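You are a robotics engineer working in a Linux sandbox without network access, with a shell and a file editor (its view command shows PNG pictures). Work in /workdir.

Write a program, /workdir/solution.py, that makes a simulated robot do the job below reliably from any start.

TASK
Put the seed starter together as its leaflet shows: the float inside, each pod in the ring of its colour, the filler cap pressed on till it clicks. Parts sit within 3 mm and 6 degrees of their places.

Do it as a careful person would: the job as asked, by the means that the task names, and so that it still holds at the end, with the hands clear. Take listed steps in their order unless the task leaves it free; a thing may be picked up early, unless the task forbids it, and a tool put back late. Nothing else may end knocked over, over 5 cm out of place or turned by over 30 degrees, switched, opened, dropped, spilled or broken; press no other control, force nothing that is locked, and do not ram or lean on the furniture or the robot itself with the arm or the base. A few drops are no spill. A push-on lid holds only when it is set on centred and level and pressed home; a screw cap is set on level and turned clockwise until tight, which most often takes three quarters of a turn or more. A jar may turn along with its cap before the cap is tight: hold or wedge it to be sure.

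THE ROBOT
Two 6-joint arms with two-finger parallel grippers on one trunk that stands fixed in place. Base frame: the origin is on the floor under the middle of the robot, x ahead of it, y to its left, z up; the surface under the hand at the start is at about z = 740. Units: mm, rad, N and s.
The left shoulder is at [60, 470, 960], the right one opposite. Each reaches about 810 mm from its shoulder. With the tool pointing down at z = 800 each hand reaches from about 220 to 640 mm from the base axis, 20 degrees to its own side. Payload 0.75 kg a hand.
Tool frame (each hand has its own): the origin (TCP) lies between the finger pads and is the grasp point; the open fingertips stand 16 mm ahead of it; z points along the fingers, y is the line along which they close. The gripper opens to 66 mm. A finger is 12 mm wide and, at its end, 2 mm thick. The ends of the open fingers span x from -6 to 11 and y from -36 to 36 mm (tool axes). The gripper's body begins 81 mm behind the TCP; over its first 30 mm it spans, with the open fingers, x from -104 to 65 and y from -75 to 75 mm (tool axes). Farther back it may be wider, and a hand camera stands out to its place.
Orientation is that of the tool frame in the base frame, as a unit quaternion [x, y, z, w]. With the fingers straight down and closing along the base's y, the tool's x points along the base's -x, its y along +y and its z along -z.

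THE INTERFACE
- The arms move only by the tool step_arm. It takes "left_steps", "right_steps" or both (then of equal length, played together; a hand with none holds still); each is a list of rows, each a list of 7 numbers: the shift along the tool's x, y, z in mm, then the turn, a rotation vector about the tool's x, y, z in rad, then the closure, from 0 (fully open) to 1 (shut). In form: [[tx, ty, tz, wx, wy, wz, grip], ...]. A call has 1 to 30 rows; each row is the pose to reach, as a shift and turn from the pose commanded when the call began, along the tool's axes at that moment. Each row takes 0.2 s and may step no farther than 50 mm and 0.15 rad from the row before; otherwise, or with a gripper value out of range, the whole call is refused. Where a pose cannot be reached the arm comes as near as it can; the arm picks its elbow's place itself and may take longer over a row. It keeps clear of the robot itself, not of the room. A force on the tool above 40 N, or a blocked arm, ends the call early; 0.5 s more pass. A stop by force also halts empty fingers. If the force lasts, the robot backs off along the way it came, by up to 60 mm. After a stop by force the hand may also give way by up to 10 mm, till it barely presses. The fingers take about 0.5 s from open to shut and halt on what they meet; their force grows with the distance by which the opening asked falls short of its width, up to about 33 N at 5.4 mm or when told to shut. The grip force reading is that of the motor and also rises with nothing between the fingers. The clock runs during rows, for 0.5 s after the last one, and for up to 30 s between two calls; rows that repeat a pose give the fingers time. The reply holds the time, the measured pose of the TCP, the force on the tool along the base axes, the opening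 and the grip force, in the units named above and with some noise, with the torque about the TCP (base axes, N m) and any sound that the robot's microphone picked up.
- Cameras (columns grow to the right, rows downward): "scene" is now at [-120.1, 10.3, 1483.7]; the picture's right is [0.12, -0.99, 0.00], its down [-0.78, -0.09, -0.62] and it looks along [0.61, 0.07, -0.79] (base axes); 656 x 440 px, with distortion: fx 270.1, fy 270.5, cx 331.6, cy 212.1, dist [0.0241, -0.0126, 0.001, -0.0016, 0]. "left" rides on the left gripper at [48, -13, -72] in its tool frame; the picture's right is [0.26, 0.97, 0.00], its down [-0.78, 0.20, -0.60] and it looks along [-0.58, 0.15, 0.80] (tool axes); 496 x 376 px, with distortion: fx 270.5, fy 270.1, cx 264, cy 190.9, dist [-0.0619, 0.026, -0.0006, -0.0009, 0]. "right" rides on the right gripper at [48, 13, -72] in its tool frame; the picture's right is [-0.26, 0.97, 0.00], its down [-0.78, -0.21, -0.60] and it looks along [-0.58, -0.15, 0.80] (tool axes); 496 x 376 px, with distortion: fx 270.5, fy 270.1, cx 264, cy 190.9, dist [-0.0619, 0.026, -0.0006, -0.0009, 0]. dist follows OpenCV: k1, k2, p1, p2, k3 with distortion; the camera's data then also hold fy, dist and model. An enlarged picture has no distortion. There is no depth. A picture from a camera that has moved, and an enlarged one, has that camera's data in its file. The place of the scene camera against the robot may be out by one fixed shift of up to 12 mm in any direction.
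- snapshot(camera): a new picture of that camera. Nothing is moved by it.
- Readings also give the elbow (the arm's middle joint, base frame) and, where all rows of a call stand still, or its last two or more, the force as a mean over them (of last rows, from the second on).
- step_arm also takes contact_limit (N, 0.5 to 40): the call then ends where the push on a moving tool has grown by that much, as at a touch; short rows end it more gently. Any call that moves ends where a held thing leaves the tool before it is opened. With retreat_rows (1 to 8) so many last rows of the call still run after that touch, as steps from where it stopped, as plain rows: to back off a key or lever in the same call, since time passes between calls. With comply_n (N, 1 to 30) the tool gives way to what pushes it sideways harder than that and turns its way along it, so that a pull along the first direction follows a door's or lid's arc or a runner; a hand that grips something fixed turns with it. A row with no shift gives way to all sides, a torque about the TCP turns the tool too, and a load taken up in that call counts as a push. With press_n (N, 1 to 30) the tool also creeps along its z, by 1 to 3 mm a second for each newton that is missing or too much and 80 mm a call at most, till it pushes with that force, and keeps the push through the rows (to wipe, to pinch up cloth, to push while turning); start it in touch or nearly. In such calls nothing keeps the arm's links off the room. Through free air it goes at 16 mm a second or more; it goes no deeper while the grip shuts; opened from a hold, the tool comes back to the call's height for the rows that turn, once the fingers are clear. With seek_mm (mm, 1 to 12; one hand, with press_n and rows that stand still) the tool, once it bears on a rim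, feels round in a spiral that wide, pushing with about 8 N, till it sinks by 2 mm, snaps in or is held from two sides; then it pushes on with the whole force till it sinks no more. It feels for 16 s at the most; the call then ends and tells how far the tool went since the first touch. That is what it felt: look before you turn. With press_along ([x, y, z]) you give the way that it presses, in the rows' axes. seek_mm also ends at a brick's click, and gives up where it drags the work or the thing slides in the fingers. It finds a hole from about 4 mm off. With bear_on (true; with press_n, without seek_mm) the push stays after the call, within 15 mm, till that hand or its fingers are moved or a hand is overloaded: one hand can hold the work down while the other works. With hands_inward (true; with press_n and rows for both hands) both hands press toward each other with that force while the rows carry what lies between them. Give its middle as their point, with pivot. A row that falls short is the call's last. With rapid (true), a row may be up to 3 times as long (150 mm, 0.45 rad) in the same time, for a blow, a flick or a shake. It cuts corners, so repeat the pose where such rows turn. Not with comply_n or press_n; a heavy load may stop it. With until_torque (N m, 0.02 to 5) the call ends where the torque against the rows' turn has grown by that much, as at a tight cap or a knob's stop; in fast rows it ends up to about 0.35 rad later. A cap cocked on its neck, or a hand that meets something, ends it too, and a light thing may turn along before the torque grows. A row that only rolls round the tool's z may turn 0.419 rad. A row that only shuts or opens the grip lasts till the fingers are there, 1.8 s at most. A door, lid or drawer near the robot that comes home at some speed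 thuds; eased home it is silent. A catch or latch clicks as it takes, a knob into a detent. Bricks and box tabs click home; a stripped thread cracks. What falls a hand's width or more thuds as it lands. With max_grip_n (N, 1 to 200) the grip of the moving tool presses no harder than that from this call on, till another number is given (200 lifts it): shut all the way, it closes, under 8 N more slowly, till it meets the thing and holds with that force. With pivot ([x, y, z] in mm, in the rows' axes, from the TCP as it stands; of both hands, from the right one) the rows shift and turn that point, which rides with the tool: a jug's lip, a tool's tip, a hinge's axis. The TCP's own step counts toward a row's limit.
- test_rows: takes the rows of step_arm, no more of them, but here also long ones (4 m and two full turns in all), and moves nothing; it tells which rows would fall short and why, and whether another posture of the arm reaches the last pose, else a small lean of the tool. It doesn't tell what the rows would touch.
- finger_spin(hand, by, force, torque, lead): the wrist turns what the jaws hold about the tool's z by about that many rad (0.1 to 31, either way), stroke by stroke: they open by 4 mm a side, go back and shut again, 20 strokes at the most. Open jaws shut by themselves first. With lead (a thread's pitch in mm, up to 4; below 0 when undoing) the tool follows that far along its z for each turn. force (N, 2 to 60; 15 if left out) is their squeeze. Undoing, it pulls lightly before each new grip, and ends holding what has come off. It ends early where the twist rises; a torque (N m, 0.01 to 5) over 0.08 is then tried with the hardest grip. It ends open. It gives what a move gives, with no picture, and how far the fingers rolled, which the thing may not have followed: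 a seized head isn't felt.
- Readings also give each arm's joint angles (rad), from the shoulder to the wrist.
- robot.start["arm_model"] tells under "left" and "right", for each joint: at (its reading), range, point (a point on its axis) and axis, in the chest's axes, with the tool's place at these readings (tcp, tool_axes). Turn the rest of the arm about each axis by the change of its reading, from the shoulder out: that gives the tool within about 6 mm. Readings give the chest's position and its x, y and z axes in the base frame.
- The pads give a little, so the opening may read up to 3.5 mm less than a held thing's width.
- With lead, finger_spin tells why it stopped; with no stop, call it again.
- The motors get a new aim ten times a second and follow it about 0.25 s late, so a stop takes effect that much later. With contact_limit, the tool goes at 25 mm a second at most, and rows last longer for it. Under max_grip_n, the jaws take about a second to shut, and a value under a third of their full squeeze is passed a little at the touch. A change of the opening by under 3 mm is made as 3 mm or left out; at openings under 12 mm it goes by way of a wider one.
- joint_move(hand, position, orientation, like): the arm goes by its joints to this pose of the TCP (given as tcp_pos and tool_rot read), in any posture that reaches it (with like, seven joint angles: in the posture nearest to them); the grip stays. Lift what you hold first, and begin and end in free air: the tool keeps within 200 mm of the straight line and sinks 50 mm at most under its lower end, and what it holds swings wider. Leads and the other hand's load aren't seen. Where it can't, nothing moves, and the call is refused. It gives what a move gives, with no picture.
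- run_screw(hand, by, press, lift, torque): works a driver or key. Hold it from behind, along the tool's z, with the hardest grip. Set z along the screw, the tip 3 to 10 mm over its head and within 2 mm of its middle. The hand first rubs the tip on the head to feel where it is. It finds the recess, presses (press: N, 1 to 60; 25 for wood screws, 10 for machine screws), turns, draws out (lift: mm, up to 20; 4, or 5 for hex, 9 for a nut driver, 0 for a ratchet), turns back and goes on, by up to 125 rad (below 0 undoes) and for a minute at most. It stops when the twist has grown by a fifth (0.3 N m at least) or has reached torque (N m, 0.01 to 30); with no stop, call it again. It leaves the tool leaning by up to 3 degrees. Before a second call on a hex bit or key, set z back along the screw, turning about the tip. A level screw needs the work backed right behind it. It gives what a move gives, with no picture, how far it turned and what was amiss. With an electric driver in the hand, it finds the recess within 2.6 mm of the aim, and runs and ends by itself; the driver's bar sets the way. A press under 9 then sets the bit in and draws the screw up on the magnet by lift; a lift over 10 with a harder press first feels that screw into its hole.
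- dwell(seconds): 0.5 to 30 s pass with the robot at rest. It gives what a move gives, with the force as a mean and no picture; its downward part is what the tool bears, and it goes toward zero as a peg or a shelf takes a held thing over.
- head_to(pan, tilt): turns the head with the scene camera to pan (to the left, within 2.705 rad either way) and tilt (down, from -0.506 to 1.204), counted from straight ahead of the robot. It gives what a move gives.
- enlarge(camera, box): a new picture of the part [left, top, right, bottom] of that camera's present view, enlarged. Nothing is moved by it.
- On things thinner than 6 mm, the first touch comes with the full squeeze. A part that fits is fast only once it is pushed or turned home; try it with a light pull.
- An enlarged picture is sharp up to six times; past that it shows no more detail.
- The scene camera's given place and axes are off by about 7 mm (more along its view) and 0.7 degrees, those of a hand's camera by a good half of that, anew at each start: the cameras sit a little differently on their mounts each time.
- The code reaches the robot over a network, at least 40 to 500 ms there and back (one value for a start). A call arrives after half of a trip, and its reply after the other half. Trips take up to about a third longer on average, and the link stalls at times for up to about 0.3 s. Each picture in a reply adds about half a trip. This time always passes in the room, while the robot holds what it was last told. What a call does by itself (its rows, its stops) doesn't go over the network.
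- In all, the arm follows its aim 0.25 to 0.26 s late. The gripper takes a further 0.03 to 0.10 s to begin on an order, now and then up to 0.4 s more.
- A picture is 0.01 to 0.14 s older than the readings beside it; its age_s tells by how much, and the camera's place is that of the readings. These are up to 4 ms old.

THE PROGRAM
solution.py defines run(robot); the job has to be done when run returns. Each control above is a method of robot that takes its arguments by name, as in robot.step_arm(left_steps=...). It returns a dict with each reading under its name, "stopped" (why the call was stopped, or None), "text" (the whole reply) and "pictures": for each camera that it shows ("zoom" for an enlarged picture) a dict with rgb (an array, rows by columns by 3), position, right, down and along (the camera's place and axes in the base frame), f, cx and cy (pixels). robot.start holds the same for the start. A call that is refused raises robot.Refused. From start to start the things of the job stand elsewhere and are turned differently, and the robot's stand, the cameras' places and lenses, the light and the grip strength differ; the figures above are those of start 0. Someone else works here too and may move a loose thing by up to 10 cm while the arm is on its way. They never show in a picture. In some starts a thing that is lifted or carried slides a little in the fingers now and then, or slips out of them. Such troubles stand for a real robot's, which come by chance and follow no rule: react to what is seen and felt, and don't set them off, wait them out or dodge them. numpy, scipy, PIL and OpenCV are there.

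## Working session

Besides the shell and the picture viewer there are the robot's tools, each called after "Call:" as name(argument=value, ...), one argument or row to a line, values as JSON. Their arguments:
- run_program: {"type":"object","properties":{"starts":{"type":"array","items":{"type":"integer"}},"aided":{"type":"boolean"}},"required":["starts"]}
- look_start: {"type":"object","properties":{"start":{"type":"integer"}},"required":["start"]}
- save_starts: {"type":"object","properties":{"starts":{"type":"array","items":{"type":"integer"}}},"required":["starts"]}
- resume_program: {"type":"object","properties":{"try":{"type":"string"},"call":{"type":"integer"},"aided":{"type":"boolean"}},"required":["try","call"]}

Start 0 reads:
clock: 0.0
left_tcp_pos: [338.4, 98.9, 973.1]
left_tool_rot: [0.002, 1.0, 0.007, -0.005]
left_contact_force: [-0.8, -0.3, -0.3]
left_moment: [-0.02, -0.03, 0.01]
left_finger_gap: 66.0
left_gripper_force: 0.1
left_joint angles: [0.927, 0.394, 0.0, 1.316, 0.0, 1.45, 0.923]
left_elbow: [162.1, 334.0, 1214.0]
right_tcp_pos: [355.7, -216.7, 1058.2]
right_tool_rot: [-0.002, 1.0, -0.004, -0.006]
right_contact_force: [0.3, 0.1, -1.2]
right_moment: [0.0, 0.0, 0.0]
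right_finger_gap: 66.0
right_gripper_force: 0.1
right_joint angles: [0.707, 0.112, 0.0, 1.438, 0.002, 1.607, 0.703]
right_elbow: [130.1, -410.2, 1250.9]
chest position: [-0.1, -0.0, 960.1]
chest axes: [[1.0, -0.0002, 0.0], [0.0002, 1.0, 0.0], [0.0, 0.0, 1.0]]
head pan, tilt: [0.119, 0.908]
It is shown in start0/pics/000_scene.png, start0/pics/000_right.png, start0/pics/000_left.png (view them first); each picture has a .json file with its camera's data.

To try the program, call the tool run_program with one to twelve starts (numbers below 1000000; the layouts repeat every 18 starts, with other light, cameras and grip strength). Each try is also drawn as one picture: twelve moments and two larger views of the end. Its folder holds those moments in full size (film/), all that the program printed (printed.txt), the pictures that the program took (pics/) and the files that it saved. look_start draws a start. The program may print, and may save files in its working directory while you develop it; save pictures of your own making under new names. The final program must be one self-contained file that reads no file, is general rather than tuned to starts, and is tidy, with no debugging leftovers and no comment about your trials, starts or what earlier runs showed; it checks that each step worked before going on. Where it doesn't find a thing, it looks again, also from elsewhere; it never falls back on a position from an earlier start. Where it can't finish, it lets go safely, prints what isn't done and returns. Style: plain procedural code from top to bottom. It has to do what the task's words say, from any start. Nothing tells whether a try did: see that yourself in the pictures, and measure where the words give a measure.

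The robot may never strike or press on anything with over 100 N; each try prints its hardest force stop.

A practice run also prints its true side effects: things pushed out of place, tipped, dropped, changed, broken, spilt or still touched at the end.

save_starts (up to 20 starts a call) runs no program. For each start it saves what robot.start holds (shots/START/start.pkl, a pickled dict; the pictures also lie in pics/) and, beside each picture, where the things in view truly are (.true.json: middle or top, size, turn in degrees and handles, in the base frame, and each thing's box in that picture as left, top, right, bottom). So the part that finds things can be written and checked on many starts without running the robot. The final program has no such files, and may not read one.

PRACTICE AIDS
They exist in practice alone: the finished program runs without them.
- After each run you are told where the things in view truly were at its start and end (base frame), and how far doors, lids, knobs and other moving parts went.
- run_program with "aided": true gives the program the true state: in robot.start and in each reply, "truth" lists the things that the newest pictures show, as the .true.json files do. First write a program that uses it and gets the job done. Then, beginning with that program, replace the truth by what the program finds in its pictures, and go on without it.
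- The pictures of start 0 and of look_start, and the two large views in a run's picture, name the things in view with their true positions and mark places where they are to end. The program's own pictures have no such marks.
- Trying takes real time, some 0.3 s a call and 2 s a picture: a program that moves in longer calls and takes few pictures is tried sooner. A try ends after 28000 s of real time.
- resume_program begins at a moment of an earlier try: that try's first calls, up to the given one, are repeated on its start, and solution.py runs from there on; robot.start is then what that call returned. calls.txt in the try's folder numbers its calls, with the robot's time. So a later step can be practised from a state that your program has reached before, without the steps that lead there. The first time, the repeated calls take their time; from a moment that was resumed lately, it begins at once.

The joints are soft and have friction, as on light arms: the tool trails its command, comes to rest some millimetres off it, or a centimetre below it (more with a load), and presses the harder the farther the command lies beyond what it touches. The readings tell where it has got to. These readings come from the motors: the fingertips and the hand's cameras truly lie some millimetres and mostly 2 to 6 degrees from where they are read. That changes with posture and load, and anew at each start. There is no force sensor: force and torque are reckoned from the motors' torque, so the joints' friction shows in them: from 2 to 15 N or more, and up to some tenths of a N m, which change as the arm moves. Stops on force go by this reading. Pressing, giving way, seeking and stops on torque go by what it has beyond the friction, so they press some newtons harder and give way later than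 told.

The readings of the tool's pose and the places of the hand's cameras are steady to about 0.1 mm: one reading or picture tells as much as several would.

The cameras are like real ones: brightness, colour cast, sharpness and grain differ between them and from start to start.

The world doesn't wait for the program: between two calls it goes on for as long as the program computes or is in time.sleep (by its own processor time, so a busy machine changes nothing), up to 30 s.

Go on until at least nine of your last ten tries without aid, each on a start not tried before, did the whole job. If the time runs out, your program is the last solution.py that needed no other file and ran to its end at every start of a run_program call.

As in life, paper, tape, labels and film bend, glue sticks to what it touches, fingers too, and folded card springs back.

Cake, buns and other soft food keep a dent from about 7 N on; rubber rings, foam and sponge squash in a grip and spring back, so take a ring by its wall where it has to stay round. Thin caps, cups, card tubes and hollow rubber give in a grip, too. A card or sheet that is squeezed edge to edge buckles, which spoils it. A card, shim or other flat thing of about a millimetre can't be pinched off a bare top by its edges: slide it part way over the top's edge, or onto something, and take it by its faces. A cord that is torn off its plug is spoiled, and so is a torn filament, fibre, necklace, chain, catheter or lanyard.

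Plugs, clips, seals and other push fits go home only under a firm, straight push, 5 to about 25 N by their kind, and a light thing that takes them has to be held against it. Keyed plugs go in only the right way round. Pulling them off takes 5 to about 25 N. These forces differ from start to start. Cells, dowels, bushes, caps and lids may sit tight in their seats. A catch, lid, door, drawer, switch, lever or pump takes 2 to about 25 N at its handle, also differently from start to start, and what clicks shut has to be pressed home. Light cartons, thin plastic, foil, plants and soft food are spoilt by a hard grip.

```bash
cd /workdir; ls -laR . | head -50; cat start0/pics/*.json; nproc; free -g; python3 -c "import cv2, scipy, numpy; print(cv2.__version__, scipy.__version__, numpy.__version__)"
```

```text
.:
total 16
drwxr-xr-x  4 agent agent 4096 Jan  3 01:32 .
drwxr-xr-x 22 root  root  4096 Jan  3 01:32 ..
drwxr-xr-x  2 agent agent 4096 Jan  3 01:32 pics
drwxr-xr-x  3 agent agent 4096 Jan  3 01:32 start0

./pics:
total 8
drwxr-xr-x 2 agent agent 4096 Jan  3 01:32 .
drwxr-xr-x 4 agent agent 4096 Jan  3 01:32 ..

./start0:
total 12
drwxr-xr-x 3 agent agent 4096 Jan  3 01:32 .
drwxr-xr-x 4 agent agent 4096 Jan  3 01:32 ..
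drwxr-xr-x 2 agent agent 4096 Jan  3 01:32 pics

./start0/pics:
total 984
drwxr-xr-x 2 agent agent   4096 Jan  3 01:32 .
drwxr-xr-x 3 agent agent   4096 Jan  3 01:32 ..
-rw-r--r-- 1 agent agent    272 Jan  1  1970 000_left.json
-rw-r--r-- 1 agent agent 225481 Jan  1  1970 000_left.png
-rw-r--r-- 1 agent agent    277 Jan  1  1970 000_right.json
-rw-r--r-- 1 agent agent 300096 Jan  1  1970 000_right.png
-rw-r--r-- 1 agent agent    274 Jan  1  1970 000_scene.json
-rw-r--r-- 1 agent agent 454150 Jan  1  1970 000_scene.png
{"position": [290.1, 85.1, 1044.3], "right": [-0.252, 0.9676, 0.018], "down": [0.7839, 0.1931, 0.5901], "along": [0.5675, 0.1627, -0.8071], "f": 270.5, "cx": 264.0, "cy": 190.9, "fy": 270.1, "dist": [-0.0619, 0.026, -0.0006, -0.0009, 0], "model": "radial", "age_s": 0.086}{"position": [309.3, -202.5, 1130.5], "right": [0.2522, 0.9676, -0.0114], "down": [0.7858, -0.1979, 0.586], "along": [0.5647, -0.1568, -0.8102], "f": 270.5, "cx": 264.0, "cy": 190.9, "fy": 270.1, "dist": [-0.0619, 0.026, -0.0006, -0.0009, 0], "model": "radial", "age_s": 0.105}{"position": [-120.1, 10.3, 1483.7], "right": [0.1177, -0.9931, 0.0], "down": [-0.7823, -0.0927, -0.6159], "along": [0.6116, 0.0725, -0.7878], "f": 270.1, "cx": 331.6, "cy": 212.1, "fy": 270.5, "dist": [0.0241, -0.0126, 0.001, -0.0016, 0], "model": "radial", "age_s": 0.075}2
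               total        used        free      shared  buff/cache   available
Mem:               3           0           3           0           0           3
Swap:              0           0           0
4.12.0 1.16.1 2.3.5
```

View /workdir/start0/pics/000_scene.png

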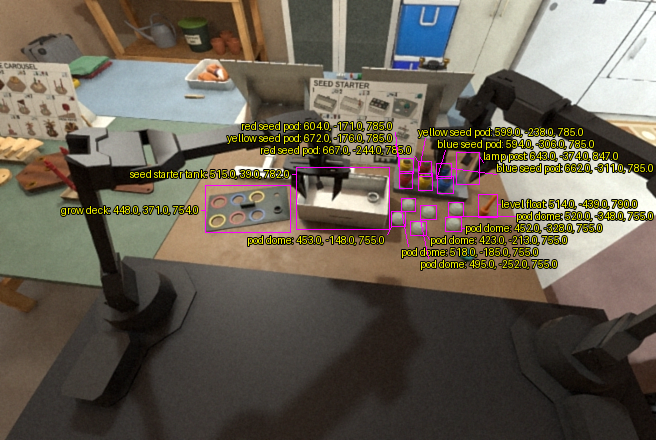

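View /workdir/start0/pics/000_right.png

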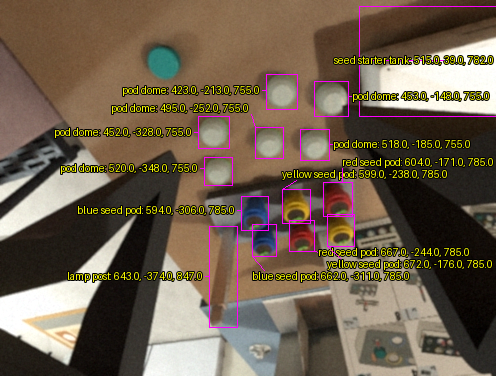

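View /workdir/start0/pics/000_left.png

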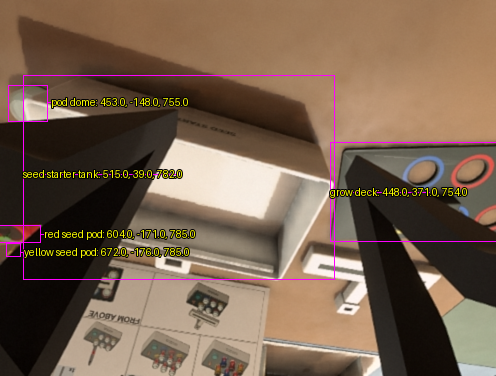

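Call:
save_starts(
  starts=[0,1,2,3,4,5,6,7,8,9,10,11,12,13,14,15,16,17],
)

```text
shots/0: start.pkl, pics/000_scene.true.json, pics/000_right.true.json, pics/000_left.true.json
shots/1: start.pkl, pics/000_scene.true.json, pics/000_right.true.json, pics/000_left.true.json
shots/2: start.pkl, pics/000_scene.true.json, pics/000_right.true.json, pics/000_left.true.json
shots/3: start.pkl, pics/000_scene.true.json, pics/000_right.true.json, pics/000_left.true.json
shots/4: start.pkl, pics/000_scene.true.json, pics/000_right.true.json, pics/000_left.true.json
shots/5: start.pkl, pics/000_scene.true.json, pics/000_right.true.json, pics/000_left.true.json
shots/6: start.pkl, pics/000_scene.true.json, pics/000_right.true.json, pics/000_left.true.json
shots/7: start.pkl, pics/000_scene.true.json, pics/000_right.true.json, pics/000_left.true.json
shots/8: start.pkl, pics/000_scene.true.json, pics/000_right.true.json, pics/000_left.true.json
shots/9: start.pkl, pics/000_scene.true.json, pics/000_right.true.json, pics/000_left.true.json
shots/10: start.pkl, pics/000_scene.true.json, pics/000_right.true.json, pics/000_left.true.json
shots/11: start.pkl, pics/000_scene.true.json, pics/000_right.true.json, pics/000_left.true.json
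shots/12: start.pkl, pics/000_scene.true.json, pics/000_right.true.json, pics/000_left.true.json
shots/13: start.pkl, pics/000_scene.true.json, pics/000_right.true.json, pics/000_left.true.json
shots/14: start.pkl, pics/000_scene.true.json, pics/000_right.true.json, pics/000_left.true.json
shots/15: start.pkl, pics/000_scene.true.json, pics/000_right.true.json, pics/000_left.true.json
shots/16: start.pkl, pics/000_scene.true.json, pics/000_right.true.json, pics/000_left.true.json
shots/17: start.pkl, pics/000_scene.true.json, pics/000_right.true.json, pics/000_left.true.json
```

```bash
cd /workdir; cat > solution.py <<'E'
import pickle
from PIL import Image
def run(robot):
    s=robot.start
    print({k:v for k,v in s.items() if k not in('pictures',)})
    r=robot.enlarge(camera='scene',box=[300,70,440,170])
    print(r['text'])
    print({k:v for k,v in r['pictures']['zoom'].items() if k!='rgb'}, r['pictures']['zoom']['rgb'].shape)
    r=robot.enlarge(camera='scene',box=[200,160,310,240])
    r=robot.enlarge(camera='scene',box=[290,160,400,240])
    r=robot.enlarge(camera='scene',box=[385,140,520,275])
E
```

```text
(no output)
```

Call:
run_program(
  starts=[0],
  aided=true,
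)

```text
start 0: the program ran to its end; ended at 1 s after 4 calls; force stops 0; side effects: none; picture: runs/002_start0/film.png
truly, at the start (base frame, mm): seed starter tank middle [515.0, 39.0, 782.0], turned -92.0 degrees; level float middle [514.0, -439.0, 790.0], turned -103.0 degrees; grow deck middle [448.0, 371.0, 754.0], turned -72.0 degrees; red seed pod middle [667.0, -244.0, 785.0], turned -94.0 degrees; pod dome middle [453.0, -148.0, 755.0], turned -92.0 degrees; blue seed pod middle [594.0, -306.0, 785.0], turned -94.0 degrees; pod dome middle [423.0, -213.0, 755.0], turned -98.0 degrees; yellow seed pod middle [672.0, -176.0, 785.0], turned -94.0 degrees; pod dome middle [452.0, -328.0, 755.0], turned -94.0 degrees; yellow seed pod middle [599.0, -238.0, 785.0], turned -94.0 degrees; pod dome middle [518.0, -185.0, 755.0], turned -90.0 degrees; red seed pod middle [604.0, -171.0, 785.0], turned -94.0 degrees; pod dome middle [495.0, -252.0, 755.0], turned -86.0 degrees; blue seed pod middle [662.0, -311.0, 785.0], turned -94.0 degrees; pod dome middle [520.0, -348.0, 755.0], turned -89.0 degrees; lamp post middle [643.0, -374.0, 847.0], turned -94.0 degrees
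truly, at the end (base frame, mm): seed starter tank middle [515.0, 39.0, 782.0], turned -92.0 degrees; level float middle [514.0, -439.0, 790.0], turned -103.0 degrees; grow deck middle [448.0, 371.0, 754.0], turned -72.0 degrees; red seed pod middle [667.0, -244.0, 785.0], turned -94.0 degrees; pod dome middle [453.0, -148.0, 755.0], turned -92.0 degrees; blue seed pod middle [594.0, -306.0, 785.0], turned -94.0 degrees; pod dome middle [423.0, -213.0, 755.0], turned -98.0 degrees; yellow seed pod middle [672.0, -176.0, 785.0], turned -94.0 degrees; pod dome middle [452.0, -328.0, 755.0], turned -94.0 degrees; yellow seed pod middle [599.0, -238.0, 785.0], turned -94.0 degrees; pod dome middle [518.0, -185.0, 755.0], turned -90.0 degrees; red seed pod middle [604.0, -171.0, 785.0], turned -94.0 degrees; pod dome middle [495.0, -252.0, 755.0], turned -86.0 degrees; blue seed pod middle [662.0, -311.0, 785.0], turned -94.0 degrees; pod dome middle [520.0, -348.0, 755.0], turned -89.0 degrees; lamp post middle [643.0, -374.0, 847.0], turned -94.0 degrees
eed pod', 'centre': [604.0, -171.0, 785.0], 'size': [44.0, 44.0, 77.0], 'yaw': -94.0, 'tilt': 0, 'foot_top_z': [747.0, 824.0]}, {'name': 'pod dome', 'centre': [495.0, -252.0, 755.0], 'size': [43.0, 43.0, 31.0], 'yaw': -86.0, 'tilt': 0, 'foot_top_z': [740.0, 771.0]}, {'name': 'blue seed pod', 'centre': [662.0, -311.0, 785.0], 'size': [44.0, 44.0, 77.0], 'yaw': -94.0, 'tilt': 0, 'foot_top_z': [747.0, 824.0]}, {'name': 'pod dome', 'centre': [520.0, -348.0, 755.0], 'size': [43.0, 43.0, 31.0], 'yaw': -89.0, 'tilt': 0, 'foot_top_z': [740.0, 771.0]}, {'name': 'lamp post', 'centre': [643.0, -374.0, 847.0], 'size': [22.0, 16.0, 206.0], 'yaw': -94.0, 'tilt': 0, 'foot_top_z': [744.0, 950.0]}], 'arm_model': {'left': {'at': [0.92747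, 0.3941, 0.0, 1.31545, -0.00017, 1.45002, 0.92258], 'range': [[-3.05433, 3.05433], [-1.81514, 1.22173], [0.0, 0.0], [0.03491, 3.10669], [-3.05433, 3.05433], [-1.8326, 2.19911], [-3.05433, 3.05433]], 'point': [[60.0, 470.0, -48.0], [60.0, 470.0, 0.0], [60.0, 470.0, 0.0], [162.1, 333.8, 254.1], [280.9, 175.4, 226.5], [340.3, 96.1, 212.7], [339.2, 97.6, 107.9]], 'axis': [[0.0, 0.0, -1.0], [0.8001, 0.5998, 0.0], [0.0, 0.0, 0.0], [0.8001, 0.5998, 0.0], [-0.5941, 0.7925, 0.1382], [0.8002, 0.5998, 0.0002], [0.0106, -0.0144, 0.9998]], 'slides': [False, False, False, False, False, False, False], 'tcp': [338.2, 99.0, 13.0], 'tool_axes': [[-0.9999, 0.004, 0.0098], [0.0042, 0.9999, 0.0143], [-0.0098, 0.0144, -0.9998]]}, 'right': {'at': [0.70721, 0.1117, 0.0, 1.43798, 0.00244, 1.60762, 0.70284], 'range': [[-3.05433, 3.05433], [-1.81514, 1.22173], [0.0, 0.0], [0.03491, 3.10669], [-3.05433, 3.05433], [-1.8326, 2.19911], [-3.05433, 3.05433]], 'point': [[60.0, -470.0, -48.1], [60.0, -470.0, 0.0], [60.0, -470.0, 0.0], [130.4, -409.8, 291.5], [282.4, -279.9, 295.7], [358.4, -215.0, 297.8], [357.0, -215.8, 193.1]], 'axis': [[0.0, 0.0, 1.0], [-0.6497, 0.7602, 0.0], [0.0, 0.0, 0.0], [-0.6497, 0.7602, 0.0], [0.76, 0.6496, 0.0211], [-0.6497, 0.7601, 0.0024], [-0.0135, -0.0084, -0.9999]], 'slides': [False, False, False, False, False, False, False], 'tcp': [355.8, -216.6, 98.1], 'tool_axes': [[-0.9999, -0.0036, 0.0127], [-0.0037, 1.0, -0.0084], [-0.0127, -0.0084, -0.9999]]}}}
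4.47 times; it has an f, cx and cy of its own
{'position': array([-120.1,   10.3, 1483.7]), 'right': array([ 0.1179, -0.993 ,  0.    ]), 'down': array([-0.7823, -0.0929, -0.6159]), 'along': array([ 0.6116,  0.0726, -0.7878]), 'f': 1206.2, 'cx': 156.7, 'cy': 631.1, 'age_s': 0.089} (444, 656, 3)
```

```bash
cd /workdir; ls -R runs | head -40; cat runs/002_start0/printed.txt | head -c 6000; echo; cat runs/002_start0/calls.txt; cat shots/0/pics/000_scene.true.json
```

```text
runs:
002_start0

runs/002_start0:
calls.txt
film
film.png
pics
printed.txt
solution.py

runs/002_start0/film:
00_0s.png
01_0s.png
02_0s.png
03_0s.png
04_0s.png
05_0s.png
06_1s.png
07_1s.png
08_1s.png
09_1s.png
10_1s.png
11_1s.png

runs/002_start0/pics:
000_left.json
000_left.png
000_right.json
000_right.png
000_scene.json
000_scene.png
001_zoom.json
001_zoom.png
002_zoom.json
002_zoom.png
003_zoom.json
003_zoom.png
004_zoom.json
004_zoom.png
{'stopped': None, 'text': 'clock: 0.0\nleft_tcp_pos: [338.4, 98.9, 973.1]\nleft_tool_rot: [0.002, 1.0, 0.007, -0.005]\nleft_contact_force: [-0.8, -0.3, -0.3]\nleft_moment: [-0.02, -0.03, 0.01]\nleft_finger_gap: 66.0\nleft_gripper_force: 0.1\nleft_joint angles: [0.927, 0.394, 0.0, 1.316, 0.0, 1.45, 0.923]\nleft_elbow: [162.1, 334.0, 1214.0]\nright_tcp_pos: [355.7, -216.7, 1058.2]\nright_tool_rot: [-0.002, 1.0, -0.004, -0.006]\nright_contact_force: [0.3, 0.1, -1.2]\nright_moment: [0.0, 0.0, 0.0]\nright_finger_gap: 66.0\nright_gripper_force: 0.1\nright_joint angles: [0.707, 0.112, 0.0, 1.438, 0.002, 1.607, 0.703]\nright_elbow: [130.1, -410.2, 1250.9]\nchest position: [-0.1, -0.0, 960.1]\nchest axes: [[1.0, -0.0002, 0.0], [0.0002, 1.0, 0.0], [0.0, 0.0, 1.0]]\nhead pan, tilt: [0.119, 0.908]', 'clock': 0.0, 'left_tcp_pos': [338.4, 98.9, 973.1], 'left_tool_rot': [0.002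, 1.0, 0.007, -0.005], 'left_contact_force': [-0.8, -0.3, -0.3], 'left_moment': [-0.02, -0.03, 0.01], 'left_finger_gap': 66.0, 'left_gripper_force': 0.1, 'left_joint angles': [0.927, 0.394, 0.0, 1.316, 0.0, 1.45, 0.923], 'left_elbow': [162.1, 334.0, 1214.0], 'right_tcp_pos': [355.7, -216.7, 1058.2], 'right_tool_rot': [-0.002, 1.0, -0.004, -0.006], 'right_contact_force': [0.3, 0.1, -1.2], 'right_moment': [0.0, 0.0, 0.0], 'right_finger_gap': 66.0, 'right_gripper_force': 0.1, 'right_joint angles': [0.707, 0.112, 0.0, 1.438, 0.002, 1.607, 0.703], 'right_elbow': [130.1, -410.2, 1250.9], 'chest position': [-0.1, -0.0, 960.1], 'chest axes': [[1.0, -0.0002, 0.0], [0.0002, 1.0, 0.0], [0.0, 0.0, 1.0]], 'head pan, tilt': [0.119, 0.908], 'truth': [{'name': 'seed starter tank', 'centre': [515.0, 39.0, 782.0], 'size': [290.0, 208.0, 85.0], 'yaw': -92.0, 'tilt': 0, 'foot_top_z': [740.0, 825.0]}, {'name': 'level float', 'centre': [514.0, -439.0, 790.0], 'size': [28.0, 28.0, 100.0], 'yaw': -103.0, 'tilt': 0, 'foot_top_z': [740.0, 840.0]}, {'name': 'grow deck', 'centre': [448.0, 371.0, 754.0], 'size': [280.0, 160.0, 28.0], 'yaw': -72.0, 'tilt': 0, 'foot_top_z': [740.0, 768.0]}, {'name': 'red seed pod', 'centre': [667.0, -244.0, 785.0], 'size': [44.0, 44.0, 77.0], 'yaw': -94.0, 'tilt': 0, 'foot_top_z': [747.0, 824.0]}, {'name': 'pod dome', 'centre': [453.0, -148.0, 755.0], 'size': [43.0, 43.0, 31.0], 'yaw': -92.0, 'tilt': 0, 'foot_top_z': [740.0, 771.0]}, {'name': 'blue seed pod', 'centre': [594.0, -306.0, 785.0], 'size': [44.0, 44.0, 77.0], 'yaw': -94.0, 'tilt': 0, 'foot_top_z': [747.0, 824.0]}, {'name': 'pod dome', 'centre': [423.0, -213.0, 755.0], 'size': [43.0, 43.0, 31.0], 'yaw': -98.0, 'tilt': 0, 'foot_top_z': [740.0, 771.0]}, {'name': 'yellow seed pod', 'centre': [672.0, -176.0, 785.0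], 'size': [44.0, 44.0, 77.0], 'yaw': -94.0, 'tilt': 0, 'foot_top_z': [747.0, 824.0]}, {'name': 'pod dome', 'centre': [452.0, -328.0, 755.0], 'size': [43.0, 43.0, 31.0], 'yaw': -94.0, 'tilt': 0, 'foot_top_z': [740.0, 771.0]}, {'name': 'yellow seed pod', 'centre': [599.0, -238.0, 785.0], 'size': [44.0, 44.0, 77.0], 'yaw': -94.0, 'tilt': 0, 'foot_top_z': [747.0, 824.0]}, {'name': 'pod dome', 'centre': [518.0, -185.0, 755.0], 'size': [43.0, 43.0, 31.0], 'yaw': -90.0, 'tilt': 0, 'foot_top_z': [740.0, 771.0]}, {'name': 'red seed pod', 'centre': [604.0, -171.0, 785.0], 'size': [44.0, 44.0, 77.0], 'yaw': -94.0, 'tilt': 0, 'foot_top_z': [747.0, 824.0]}, {'name': 'pod dome', 'centre': [495.0, -252.0, 755.0], 'size': [43.0, 43.0, 31.0], 'yaw': -86.0, 'tilt': 0, 'foot_top_z': [740.0, 771.0]}, {'name': 'blue seed pod', 'centre': [662.0, -311.0, 785.0], 'size': [44.0, 44.0, 77.0], 'yaw': -94.0, 'tilt': 0, 'foot_top_z': [747.0, 824.0]}, {'name': 'pod dome', 'centre': [520.0, -348.0, 755.0], 'size': [43.0, 43.0, 31.0], 'yaw': -89.0, 'tilt': 0, 'foot_top_z': [740.0, 771.0]}, {'name': 'lamp post', 'centre': [643.0, -374.0, 847.0], 'size': [22.0, 16.0, 206.0], 'yaw': -94.0, 'tilt': 0, 'foot_top_z': [744.0, 950.0]}], 'arm_model': {'left': {'at': [0.92747, 0.3941, 0.0, 1.31545, -0.00017, 1.45002, 0.92258], 'range': [[-3.05433, 3.05433], [-1.81514, 1.22173], [0.0, 0.0], [0.03491, 3.10669], [-3.05433, 3.05433], [-1.8326, 2.19911], [-3.05433, 3.05433]], 'point': [[60.0, 470.0, -48.0], [60.0, 470.0, 0.0], [60.0, 470.0, 0.0], [162.1, 333.8, 254.1], [280.9, 175.4, 226.5], [340.3, 96.1, 212.7], [339.2, 97.6, 107.9]], 'axis': [[0.0, 0.0, -1.0], [0.8001, 0.5998, 0.0], [0.0, 0.0, 0.0], [0.8001, 0.5998, 0.0], [-0.5941, 0.7925, 0.1382], [0.8002, 0.5998, 0.0002], [0.0106, -0.0144, 0.9998]], 'slides': [False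, False, False, False, False, False, False], 'tcp': [338.2, 99.0, 13.0], 'tool_axes': [[-0.9999, 0.004, 0.0098], [0.0042, 0.9999, 0.0143], [-0.0098, 0.0144, -0.9998]]}, 'right': {'at': [0.70721, 0.1117, 0.0, 1.43798, 0.00244, 1.60762, 0.70284], 'range': [[-3.05433, 3.05433], [-1.81514, 1.22173], [0.0, 0.0], [0.03491, 3.10669], [-3.05433, 3.05433], [-1.8326, 2.19911], [-3.05433, 3.05433]], 'point': [[60.0, -470.0, -48.1], [60.0, -470.0, 0.0], [60.0, -470.0, 0.0], [130.4, -409.8, 291.5], [282.4, -279.9, 295.7], [358.4, -215.0, 297.8], [357.0, -215.8, 193.1]], 'axis': [[0.0, 0.0, 1.0], [-0.6497, 0.7602, 0.0], [0.0, 0.0, 0.0], [-0.6497, 0.7602, 0.0], [0.76, 0.6496, 0.0211], [-0.6497, 0.7601, 0.0024], [-0.0135, -0.0084, -0.9999]], 'slides': [False, False, False, False, False, False, False], 'tcp': [355.8, -216.6, 98.1], 'tool_axes': [[-0.9999, -0.0036, 0.0127], [-0.0037, 1.0, -0.0084], [-0.0127, -0.0084, -0.9999]]}}}
4.47 times; it has an f, cx and cy of its own
{'position': array([-120.1,   10.3, 1483.7]), 'right': array([ 0.1179, -0.993 ,  0.    ]), 'down': array([-0.7823, -0.0929, -0.6159]), 'along': array([ 0.6116,  0.0726, -0.7878]), 'f': 1206.2, 'cx': 156.7, 'cy': 631.1, 'age_s': 0.089} (444, 656, 3)

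1 0.1 s enlarge
2 0.2 s enlarge
3 0.3 s enlarge
4 0.5 s enlarge
{"time_s": 0.0, "things": [{"name": "seed starter tank", "centre": [515.0, 39.0, 782.0], "size": [290.0, 208.0, 85.0], "yaw": -92.0, "tilt": 0, "foot_top_z": [740.0, 825.0], "box": [296, 167, 389, 229]}, {"name": "level float", "centre": [514.0, -439.0, 790.0], "size": [28.0, 28.0, 100.0], "yaw": -103.0, "tilt": 0, "foot_top_z": [740.0, 840.0], "box": [478, 194, 497, 217]}, {"name": "grow deck", "centre": [448.0, 371.0, 754.0], "size": [280.0, 160.0, 28.0], "yaw": -72.0, "tilt": 0, "foot_top_z": [740.0, 768.0], "box": [205, 185, 290, 232]}, {"name": "red seed pod", "centre": [667.0, -244.0, 785.0], "size": [44.0, 44.0, 77.0], "yaw": -94.0, "tilt": 0, "foot_top_z": [747.0, 824.0], "box": [418, 161, 431, 176]}, {"name": "pod dome", "centre": [453.0, -148.0, 755.0], "size": [43.0, 43.0, 31.0], "yaw": -92.0, "tilt": 0, "foot_top_z": [740.0, 771.0], "box": [391, 211, 405, 226]}, {"name": "blue seed pod", "centre": [594.0, -306.0, 785.0], "size": [44.0, 44.0, 77.0], "yaw": -94.0, "tilt": 0, "foot_top_z": [747.0, 824.0], "box": [437, 176, 453, 193]}, {"name": "pod dome", "centre": [423.0, -213.0, 755.0], "size": [43.0, 43.0, 31.0], "yaw": -98.0, "tilt": 0, "foot_top_z": [740.0, 771.0], "box": [410, 221, 426, 235]}, {"name": "yellow seed pod", "centre": [672.0, -176.0, 785.0], "size": [44.0, 44.0, 77.0], "yaw": -94.0, "tilt": 0, "foot_top_z": [747.0, 824.0], "box": [399, 158, 413, 173]}, {"name": "pod dome", "centre": [452.0, -328.0, 755.0], "size": [43.0, 43.0, 31.0], "yaw": -94.0, "tilt": 0, "foot_top_z": [740.0, 771.0], "box": [445, 217, 461, 231]}, {"name": "yellow seed pod", "centre": [599.0, -238.0, 785.0], "size": [44.0, 44.0, 77.0], "yaw": -94.0, "tilt": 0, "foot_top_z": [747.0, 824.0], "box": [418, 173, 432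, 190]}, {"name": "pod dome", "centre": [518.0, -185.0, 755.0], "size": [43.0, 43.0, 31.0], "yaw": -90.0, "tilt": 0, "foot_top_z": [740.0, 771.0], "box": [401, 198, 415, 211]}, {"name": "red seed pod", "centre": [604.0, -171.0, 785.0], "size": [44.0, 44.0, 77.0], "yaw": -94.0, "tilt": 0, "foot_top_z": [747.0, 824.0], "box": [399, 171, 412, 188]}, {"name": "pod dome", "centre": [495.0, -252.0, 755.0], "size": [43.0, 43.0, 31.0], "yaw": -86.0, "tilt": 0, "foot_top_z": [740.0, 771.0], "box": [420, 205, 436, 219]}, {"name": "blue seed pod", "centre": [662.0, -311.0, 785.0], "size": [44.0, 44.0, 77.0], "yaw": -94.0, "tilt": 0, "foot_top_z": [747.0, 824.0], "box": [436, 163, 451, 178]}, {"name": "pod dome", "centre": [520.0, -348.0, 755.0], "size": [43.0, 43.0, 31.0], "yaw": -89.0, "tilt": 0, "foot_top_z": [740.0, 771.0], "box": [448, 202, 463, 216]}, {"name": "lamp post", "centre": [643.0, -374.0, 847.0], "size": [22.0, 16.0, 206.0], "yaw": -94.0, "tilt": 0, "foot_top_z": [744.0, 950.0], "box": [456, 152, 479, 184]}]}
```

View /workdir/runs/002_start0/film.png

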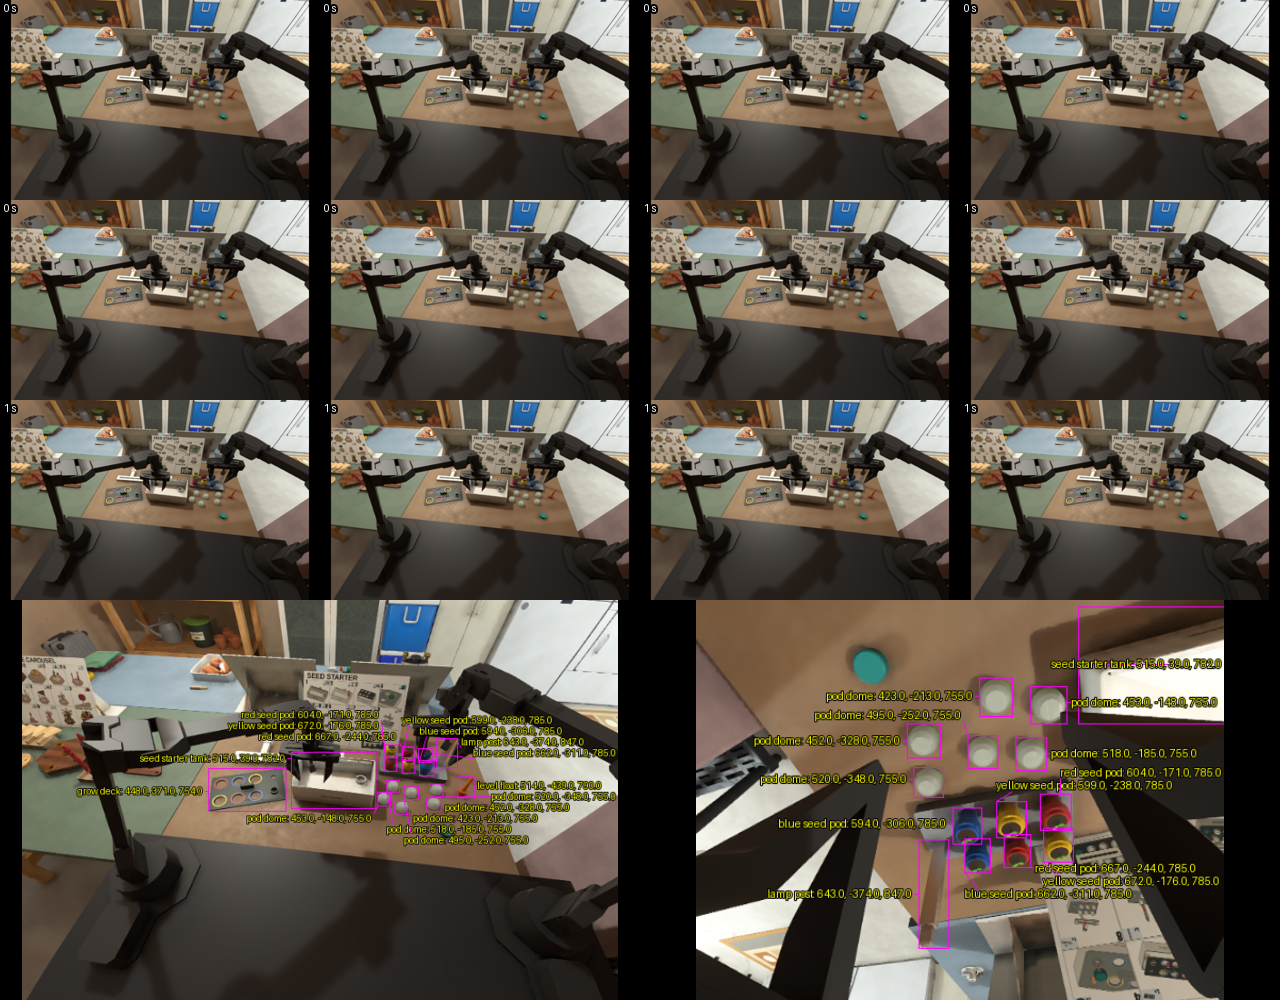

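View /workdir/runs/002_start0/pics/001_zoom.png

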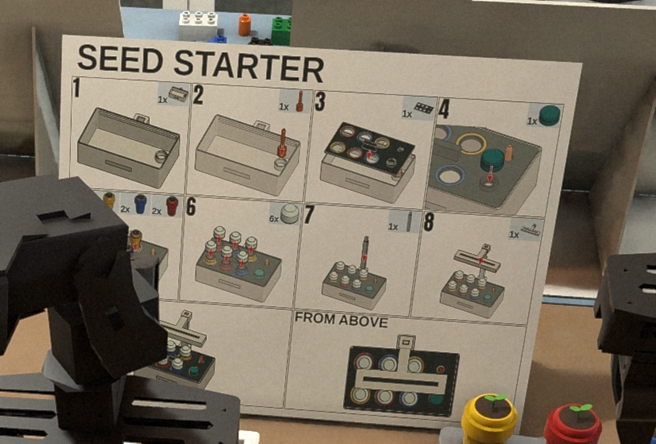

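View /workdir/runs/002_start0/pics/002_zoom.png

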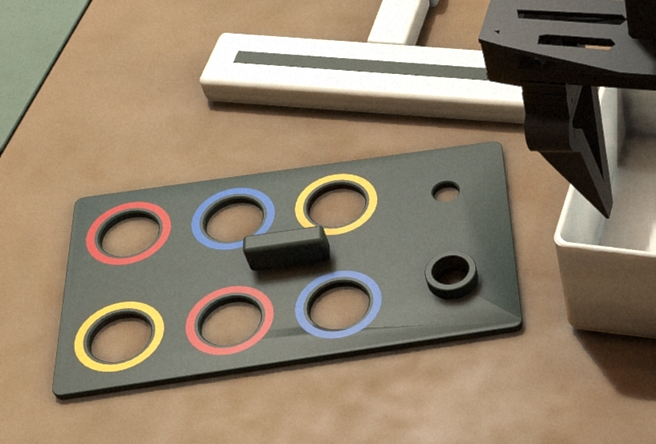

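View /workdir/runs/002_start0/pics/003_zoom.png

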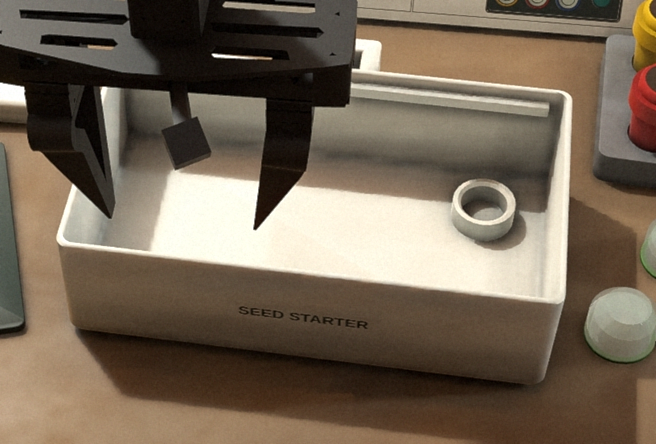

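View /workdir/runs/002_start0/pics/004_zoom.png

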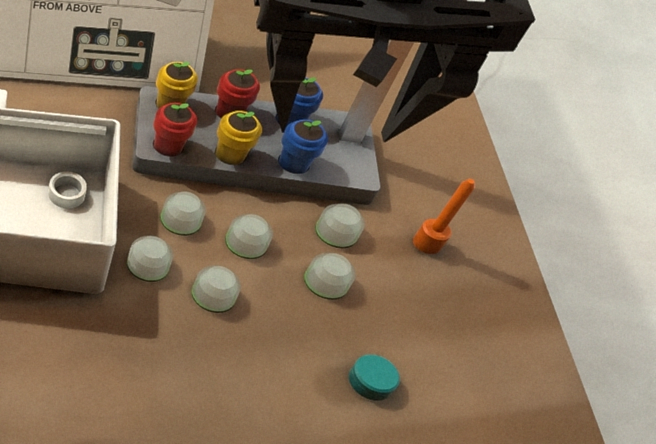

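```bash
cd /workdir; cat > /tmp/m.py <<'E'
import pickle,json,numpy as np,cv2
ims=[]
for s in range(18):
    d=pickle.load(open(f'shots/{s}/start.pkl','rb'))
    im=d['pictures']['scene']['rgb'][60:300,140:540,::-1].copy()
    cv2.putText(im,str(s),(5,20),0,0.7,(0,255,0),2)
    ims.append(im)
    t={}
    for c in('scene','left','right'):
        for x in json.load(open(f'shots/{s}/pics/000_{c}.true.json'))['things']:
            t[(x['name'],tuple(x['centre']))]=x
    print(s,d['head pan, tilt'],d['pictures']['scene']['position'],d['left_tcp_pos'],d['right_tcp_pos'])
    for k,x in sorted(t.items()):
        if 'pod' not in k[0]:print('    ',x['name'],x['centre'],x['size'],x['yaw'],x['foot_top_z'])
for j in range(2):
    cv2.imwrite(f'pics/all{j}.png',np.vstack([np.hstack(ims[j*9+i*3:j*9+i*3+3]) for i in range(3)]))
E
python3 /tmp/m.py
```

```text
0 [0.119, 0.908] [-120.1   10.3 1483.7] [338.4, 98.9, 973.1] [355.7, -216.7, 1058.2]
     grow deck [448.0, 371.0, 754.0] [280.0, 160.0, 28.0] -72.0 [740.0, 768.0]
     lamp post [643.0, -374.0, 847.0] [22.0, 16.0, 206.0] -94.0 [744.0, 950.0]
     level float [514.0, -439.0, 790.0] [28.0, 28.0, 100.0] -103.0 [740.0, 840.0]
     seed starter tank [515.0, 39.0, 782.0] [290.0, 208.0, 85.0] -92.0 [740.0, 825.0]
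1 [0.056, 0.892] [-118.5    4.9 1485. ] [341.1, 88.1, 972.5] [236.7, -668.2, 1027.2]
     grow deck [408.0, 348.0, 754.0] [280.0, 160.0, 28.0] -86.0 [740.0, 768.0]
     lamp post [644.0, -428.0, 847.0] [22.0, 16.0, 206.0] -94.0 [744.0, 950.0]
     level float [510.0, -457.0, 790.0] [28.0, 28.0, 100.0] -108.0 [740.0, 840.0]
     seed starter tank [552.0, 34.0, 782.0] [290.0, 208.0, 85.0] -89.0 [740.0, 825.0]
2 [0.147, 0.845] [-116.2   13.6 1489.2] [280.7, 66.5, 1055.2] [234.5, -670.5, 1058.6]
     grow deck [467.0, 386.0, 754.0] [280.0, 160.0, 28.0] -88.0 [740.0, 768.0]
     lamp post [661.0, -385.0, 847.0] [22.0, 16.0, 206.0] -90.0 [744.0, 950.0]
     level float [459.0, -356.0, 790.0] [28.0, 28.0, 100.0] -73.0 [740.0, 840.0]
     seed starter tank [531.0, 20.0, 782.0] [290.0, 208.0, 85.0] -94.0 [740.0, 825.0]
3 [-0.003, 0.993] [-1.2590e+02 -3.0000e-01  1.4764e+03] [324.3, 140.4, 1037.6] [390.5, -258.9, 1056.5]
     grow deck [406.0, 370.0, 754.0] [280.0, 160.0, 28.0] -73.0 [740.0, 768.0]
     lamp post [661.0, -398.0, 847.0] [22.0, 16.0, 206.0] -91.0 [744.0, 950.0]
     level float [516.0, -430.0, 790.0] [28.0, 28.0, 100.0] -67.0 [740.0, 840.0]
     seed starter tank [538.0, 21.0, 782.0] [290.0, 208.0, 85.0] -100.0 [740.0, 825.0]
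4 [-0.106, 0.871] [-117.4   -9.6 1486.8] [279.8, 71.2, 1046.3] [368.7, -193.4, 1017.2]
     grow deck [466.0, 345.0, 754.0] [280.0, 160.0, 28.0] -78.0 [740.0, 768.0]
     lamp post [649.0, -434.0, 847.0] [22.0, 16.0, 206.0] -92.0 [744.0, 950.0]
     level float [532.0, -433.0, 790.0] [28.0, 28.0, 100.0] -97.0 [740.0, 840.0]
     seed starter tank [497.0, 13.0, 782.0] [290.0, 208.0, 85.0] -87.0 [740.0, 825.0]
5 [-0.04, 0.75] [-109.5   -3.9 1498.1] [280.8, 66.9, 1064.3] [314.4, -159.6, 1095.5]
     grow deck [475.0, 383.0, 754.0] [280.0, 160.0, 28.0] -84.0 [740.0, 768.0]
     lamp post [652.0, -417.0, 847.0] [22.0, 16.0, 206.0] -88.0 [744.0, 950.0]
     level float [489.0, -344.0, 790.0] [28.0, 28.0, 100.0] -103.0 [740.0, 840.0]
     seed starter tank [509.0, 18.0, 782.0] [290.0, 208.0, 85.0] -80.0 [740.0, 825.0]
6 [0.216, 0.733] [-110.7   21.1 1499.9] [276.6, 81.3, 1061.2] [241.4, -663.4, 1005.1]
     grow deck [430.0, 360.0, 754.0] [280.0, 160.0, 28.0] -98.0 [740.0, 768.0]
     lamp post [653.0, -374.0, 847.0] [22.0, 16.0, 206.0] -90.0 [744.0, 950.0]
     level float [531.0, -279.0, 790.0] [28.0, 28.0, 100.0] -77.0 [740.0, 840.0]
     seed starter tank [529.0, 25.0, 782.0] [290.0, 208.0, 85.0] -89.0 [740.0, 825.0]
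7 [0.14, 0.836] [-115.5   12.8 1490.1] [274.5, 90.3, 1083.3] [358.8, -211.5, 1037.6]
     grow deck [411.0, 359.0, 754.0] [280.0, 160.0, 28.0] -95.0 [740.0, 768.0]
     lamp post [647.0, -404.0, 847.0] [22.0, 16.0, 206.0] -88.0 [744.0, 950.0]
     level float [498.0, -439.0, 790.0] [28.0, 28.0, 100.0] -89.0 [740.0, 840.0]
     seed starter tank [539.0, 35.0, 782.0] [290.0, 208.0, 85.0] -89.0 [740.0, 825.0]
8 [0.15, 0.962] [-124.4   12.5 1478.9] [328.1, 130.6, 1038.0] [361.4, -206.5, 1048.9]
     grow deck [434.0, 373.0, 754.0] [280.0, 160.0, 28.0] -87.0 [740.0, 768.0]
     lamp post [656.0, -409.0, 847.0] [22.0, 16.0, 206.0] -87.0 [744.0, 950.0]
     level float [512.0, -439.0, 790.0] [28.0, 28.0, 100.0] -94.0 [740.0, 840.0]
     seed starter tank [569.0, 34.0, 782.0] [290.0, 208.0, 85.0] -95.0 [740.0, 825.0]
9 [-0.084, 0.848] [-115.7   -7.6 1489. ] [342.4, 82.1, 972.7] [357.0, -214.3, 1036.4]
     grow deck [488.0, 351.0, 754.0] [280.0, 160.0, 28.0] -92.0 [740.0, 768.0]
     lamp post [640.0, -409.0, 847.0] [22.0, 16.0, 206.0] -92.0 [744.0, 950.0]
     level float [510.0, -440.0, 790.0] [28.0, 28.0, 100.0] -86.0 [740.0, 840.0]
     seed starter tank [584.0, 16.0, 782.0] [290.0, 208.0, 85.0] -90.0 [740.0, 825.0]
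10 [-0.002, 0.932] [-1.2130e+02 -2.0000e-01  1.4814e+03] [273.9, 92.4, 1065.3] [381.6, -219.7, 1015.7]
     grow deck [402.0, 353.0, 754.0] [280.0, 160.0, 28.0] -79.0 [740.0, 768.0]
     lamp post [650.0, -408.0, 847.0] [22.0, 16.0, 206.0] -87.0 [744.0, 950.0]
     level float [439.0, -340.0, 790.0] [28.0, 28.0, 100.0] -98.0 [740.0, 840.0]
     seed starter tank [511.0, 21.0, 782.0] [290.0, 208.0, 85.0] -100.0 [740.0, 825.0]
11 [0.054, 0.702] [-106.9    5.5 1503.1] [341.4, 84.8, 994.5] [359.6, -210.3, 1022.3]
     grow deck [421.0, 380.0, 754.0] [280.0, 160.0, 28.0] -84.0 [740.0, 768.0]
     lamp post [657.0, -414.0, 847.0] [22.0, 16.0, 206.0] -85.0 [744.0, 950.0]
     level float [376.0, -407.0, 790.0] [28.0, 28.0, 100.0] -115.0 [740.0, 840.0]
     seed starter tank [529.0, 19.0, 782.0] [290.0, 208.0, 85.0] -83.0 [740.0, 825.0]
12 [-0.012, 0.749] [-1.0930e+02 -1.2000e+00  1.4983e+03] [274.4, 90.7, 1073.8] [240.3, -664.5, 1018.3]
     grow deck [389.0, 352.0, 754.0] [280.0, 160.0, 28.0] -91.0 [740.0, 768.0]
     lamp post [661.0, -409.0, 847.0] [22.0, 16.0, 206.0] -87.0 [744.0, 950.0]
     level float [533.0, -360.0, 790.0] [28.0, 28.0, 100.0] -59.0 [740.0, 840.0]
     seed starter tank [577.0, 22.0, 782.0] [290.0, 208.0, 85.0] -86.0 [740.0, 825.0]
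13 [0.113, 0.934] [-122.     9.8 1481.3] [340.5, 90.8, 1024.4] [234.6, -669.5, 1012.8]
     grow deck [401.0, 349.0, 754.0] [280.0, 160.0, 28.0] -104.0 [740.0, 768.0]
     lamp post [644.0, -439.0, 847.0] [22.0, 16.0, 206.0] -94.0 [744.0, 950.0]
     level float [440.0, -362.0, 790.0] [28.0, 28.0, 100.0] -70.0 [740.0, 840.0]
     seed starter tank [568.0, 14.0, 782.0] [290.0, 208.0, 85.0] -83.0 [740.0, 825.0]
14 [-0.035, 0.972] [-124.3   -2.8 1478.1] [268.8, 107.5, 1067.1] [236.8, -668.4, 1038.2]
     grow deck [456.0, 343.0, 754.0] [280.0, 160.0, 28.0] -85.0 [740.0, 768.0]
     lamp post [661.0, -385.0, 847.0] [22.0, 16.0, 206.0] -90.0 [744.0, 950.0]
     level float [540.0, -376.0, 790.0] [28.0, 28.0, 100.0] -95.0 [740.0, 840.0]
     seed starter tank [568.0, 30.0, 782.0] [290.0, 208.0, 85.0] -93.0 [740.0, 825.0]
15 [0.045, 0.963] [-123.7    3.8 1478.8] [270.0, 103.8, 1068.5] [233.2, -671.2, 1033.1]
     grow deck [359.0, 337.0, 754.0] [280.0, 160.0, 28.0] -74.0 [740.0, 768.0]
     lamp post [662.0, -432.0, 847.0] [22.0, 16.0, 206.0] -88.0 [744.0, 950.0]
     level float [506.0, -431.0, 790.0] [28.0, 28.0, 100.0] -71.0 [740.0, 840.0]
     seed starter tank [530.0, 15.0, 782.0] [290.0, 208.0, 85.0] -89.0 [740.0, 825.0]
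16 [0.082, 1.075] [-132.9    6.1 1470. ] [342.7, 81.9, 973.3] [233.3, -671.6, 1054.2]
     grow deck [402.0, 334.0, 754.0] [280.0, 160.0, 28.0] -88.0 [740.0, 768.0]
     lamp post [647.0, -430.0, 847.0] [22.0, 16.0, 206.0] -94.0 [744.0, 950.0]
     level float [425.0, -362.0, 790.0] [28.0, 28.0, 100.0] -70.0 [740.0, 840.0]
     seed starter tank [530.0, 26.0, 782.0] [290.0, 208.0, 85.0] -91.0 [740.0, 825.0]
17 [0.044, 0.963] [-123.6    3.7 1478.8] [329.6, 126.6, 1055.7] [240.6, -665.6, 1066.8]
     grow deck [381.0, 343.0, 754.0] [280.0, 160.0, 28.0] -92.0 [740.0, 768.0]
     lamp post [651.0, -425.0, 847.0] [22.0, 16.0, 206.0] -90.0 [744.0, 950.0]
     level float [507.0, -451.0, 790.0] [28.0, 28.0, 100.0] -77.0 [740.0, 840.0]
     seed starter tank [528.0, 16.0, 782.0] [290.0, 208.0, 85.0] -95.0 [740.0, 825.0]
```

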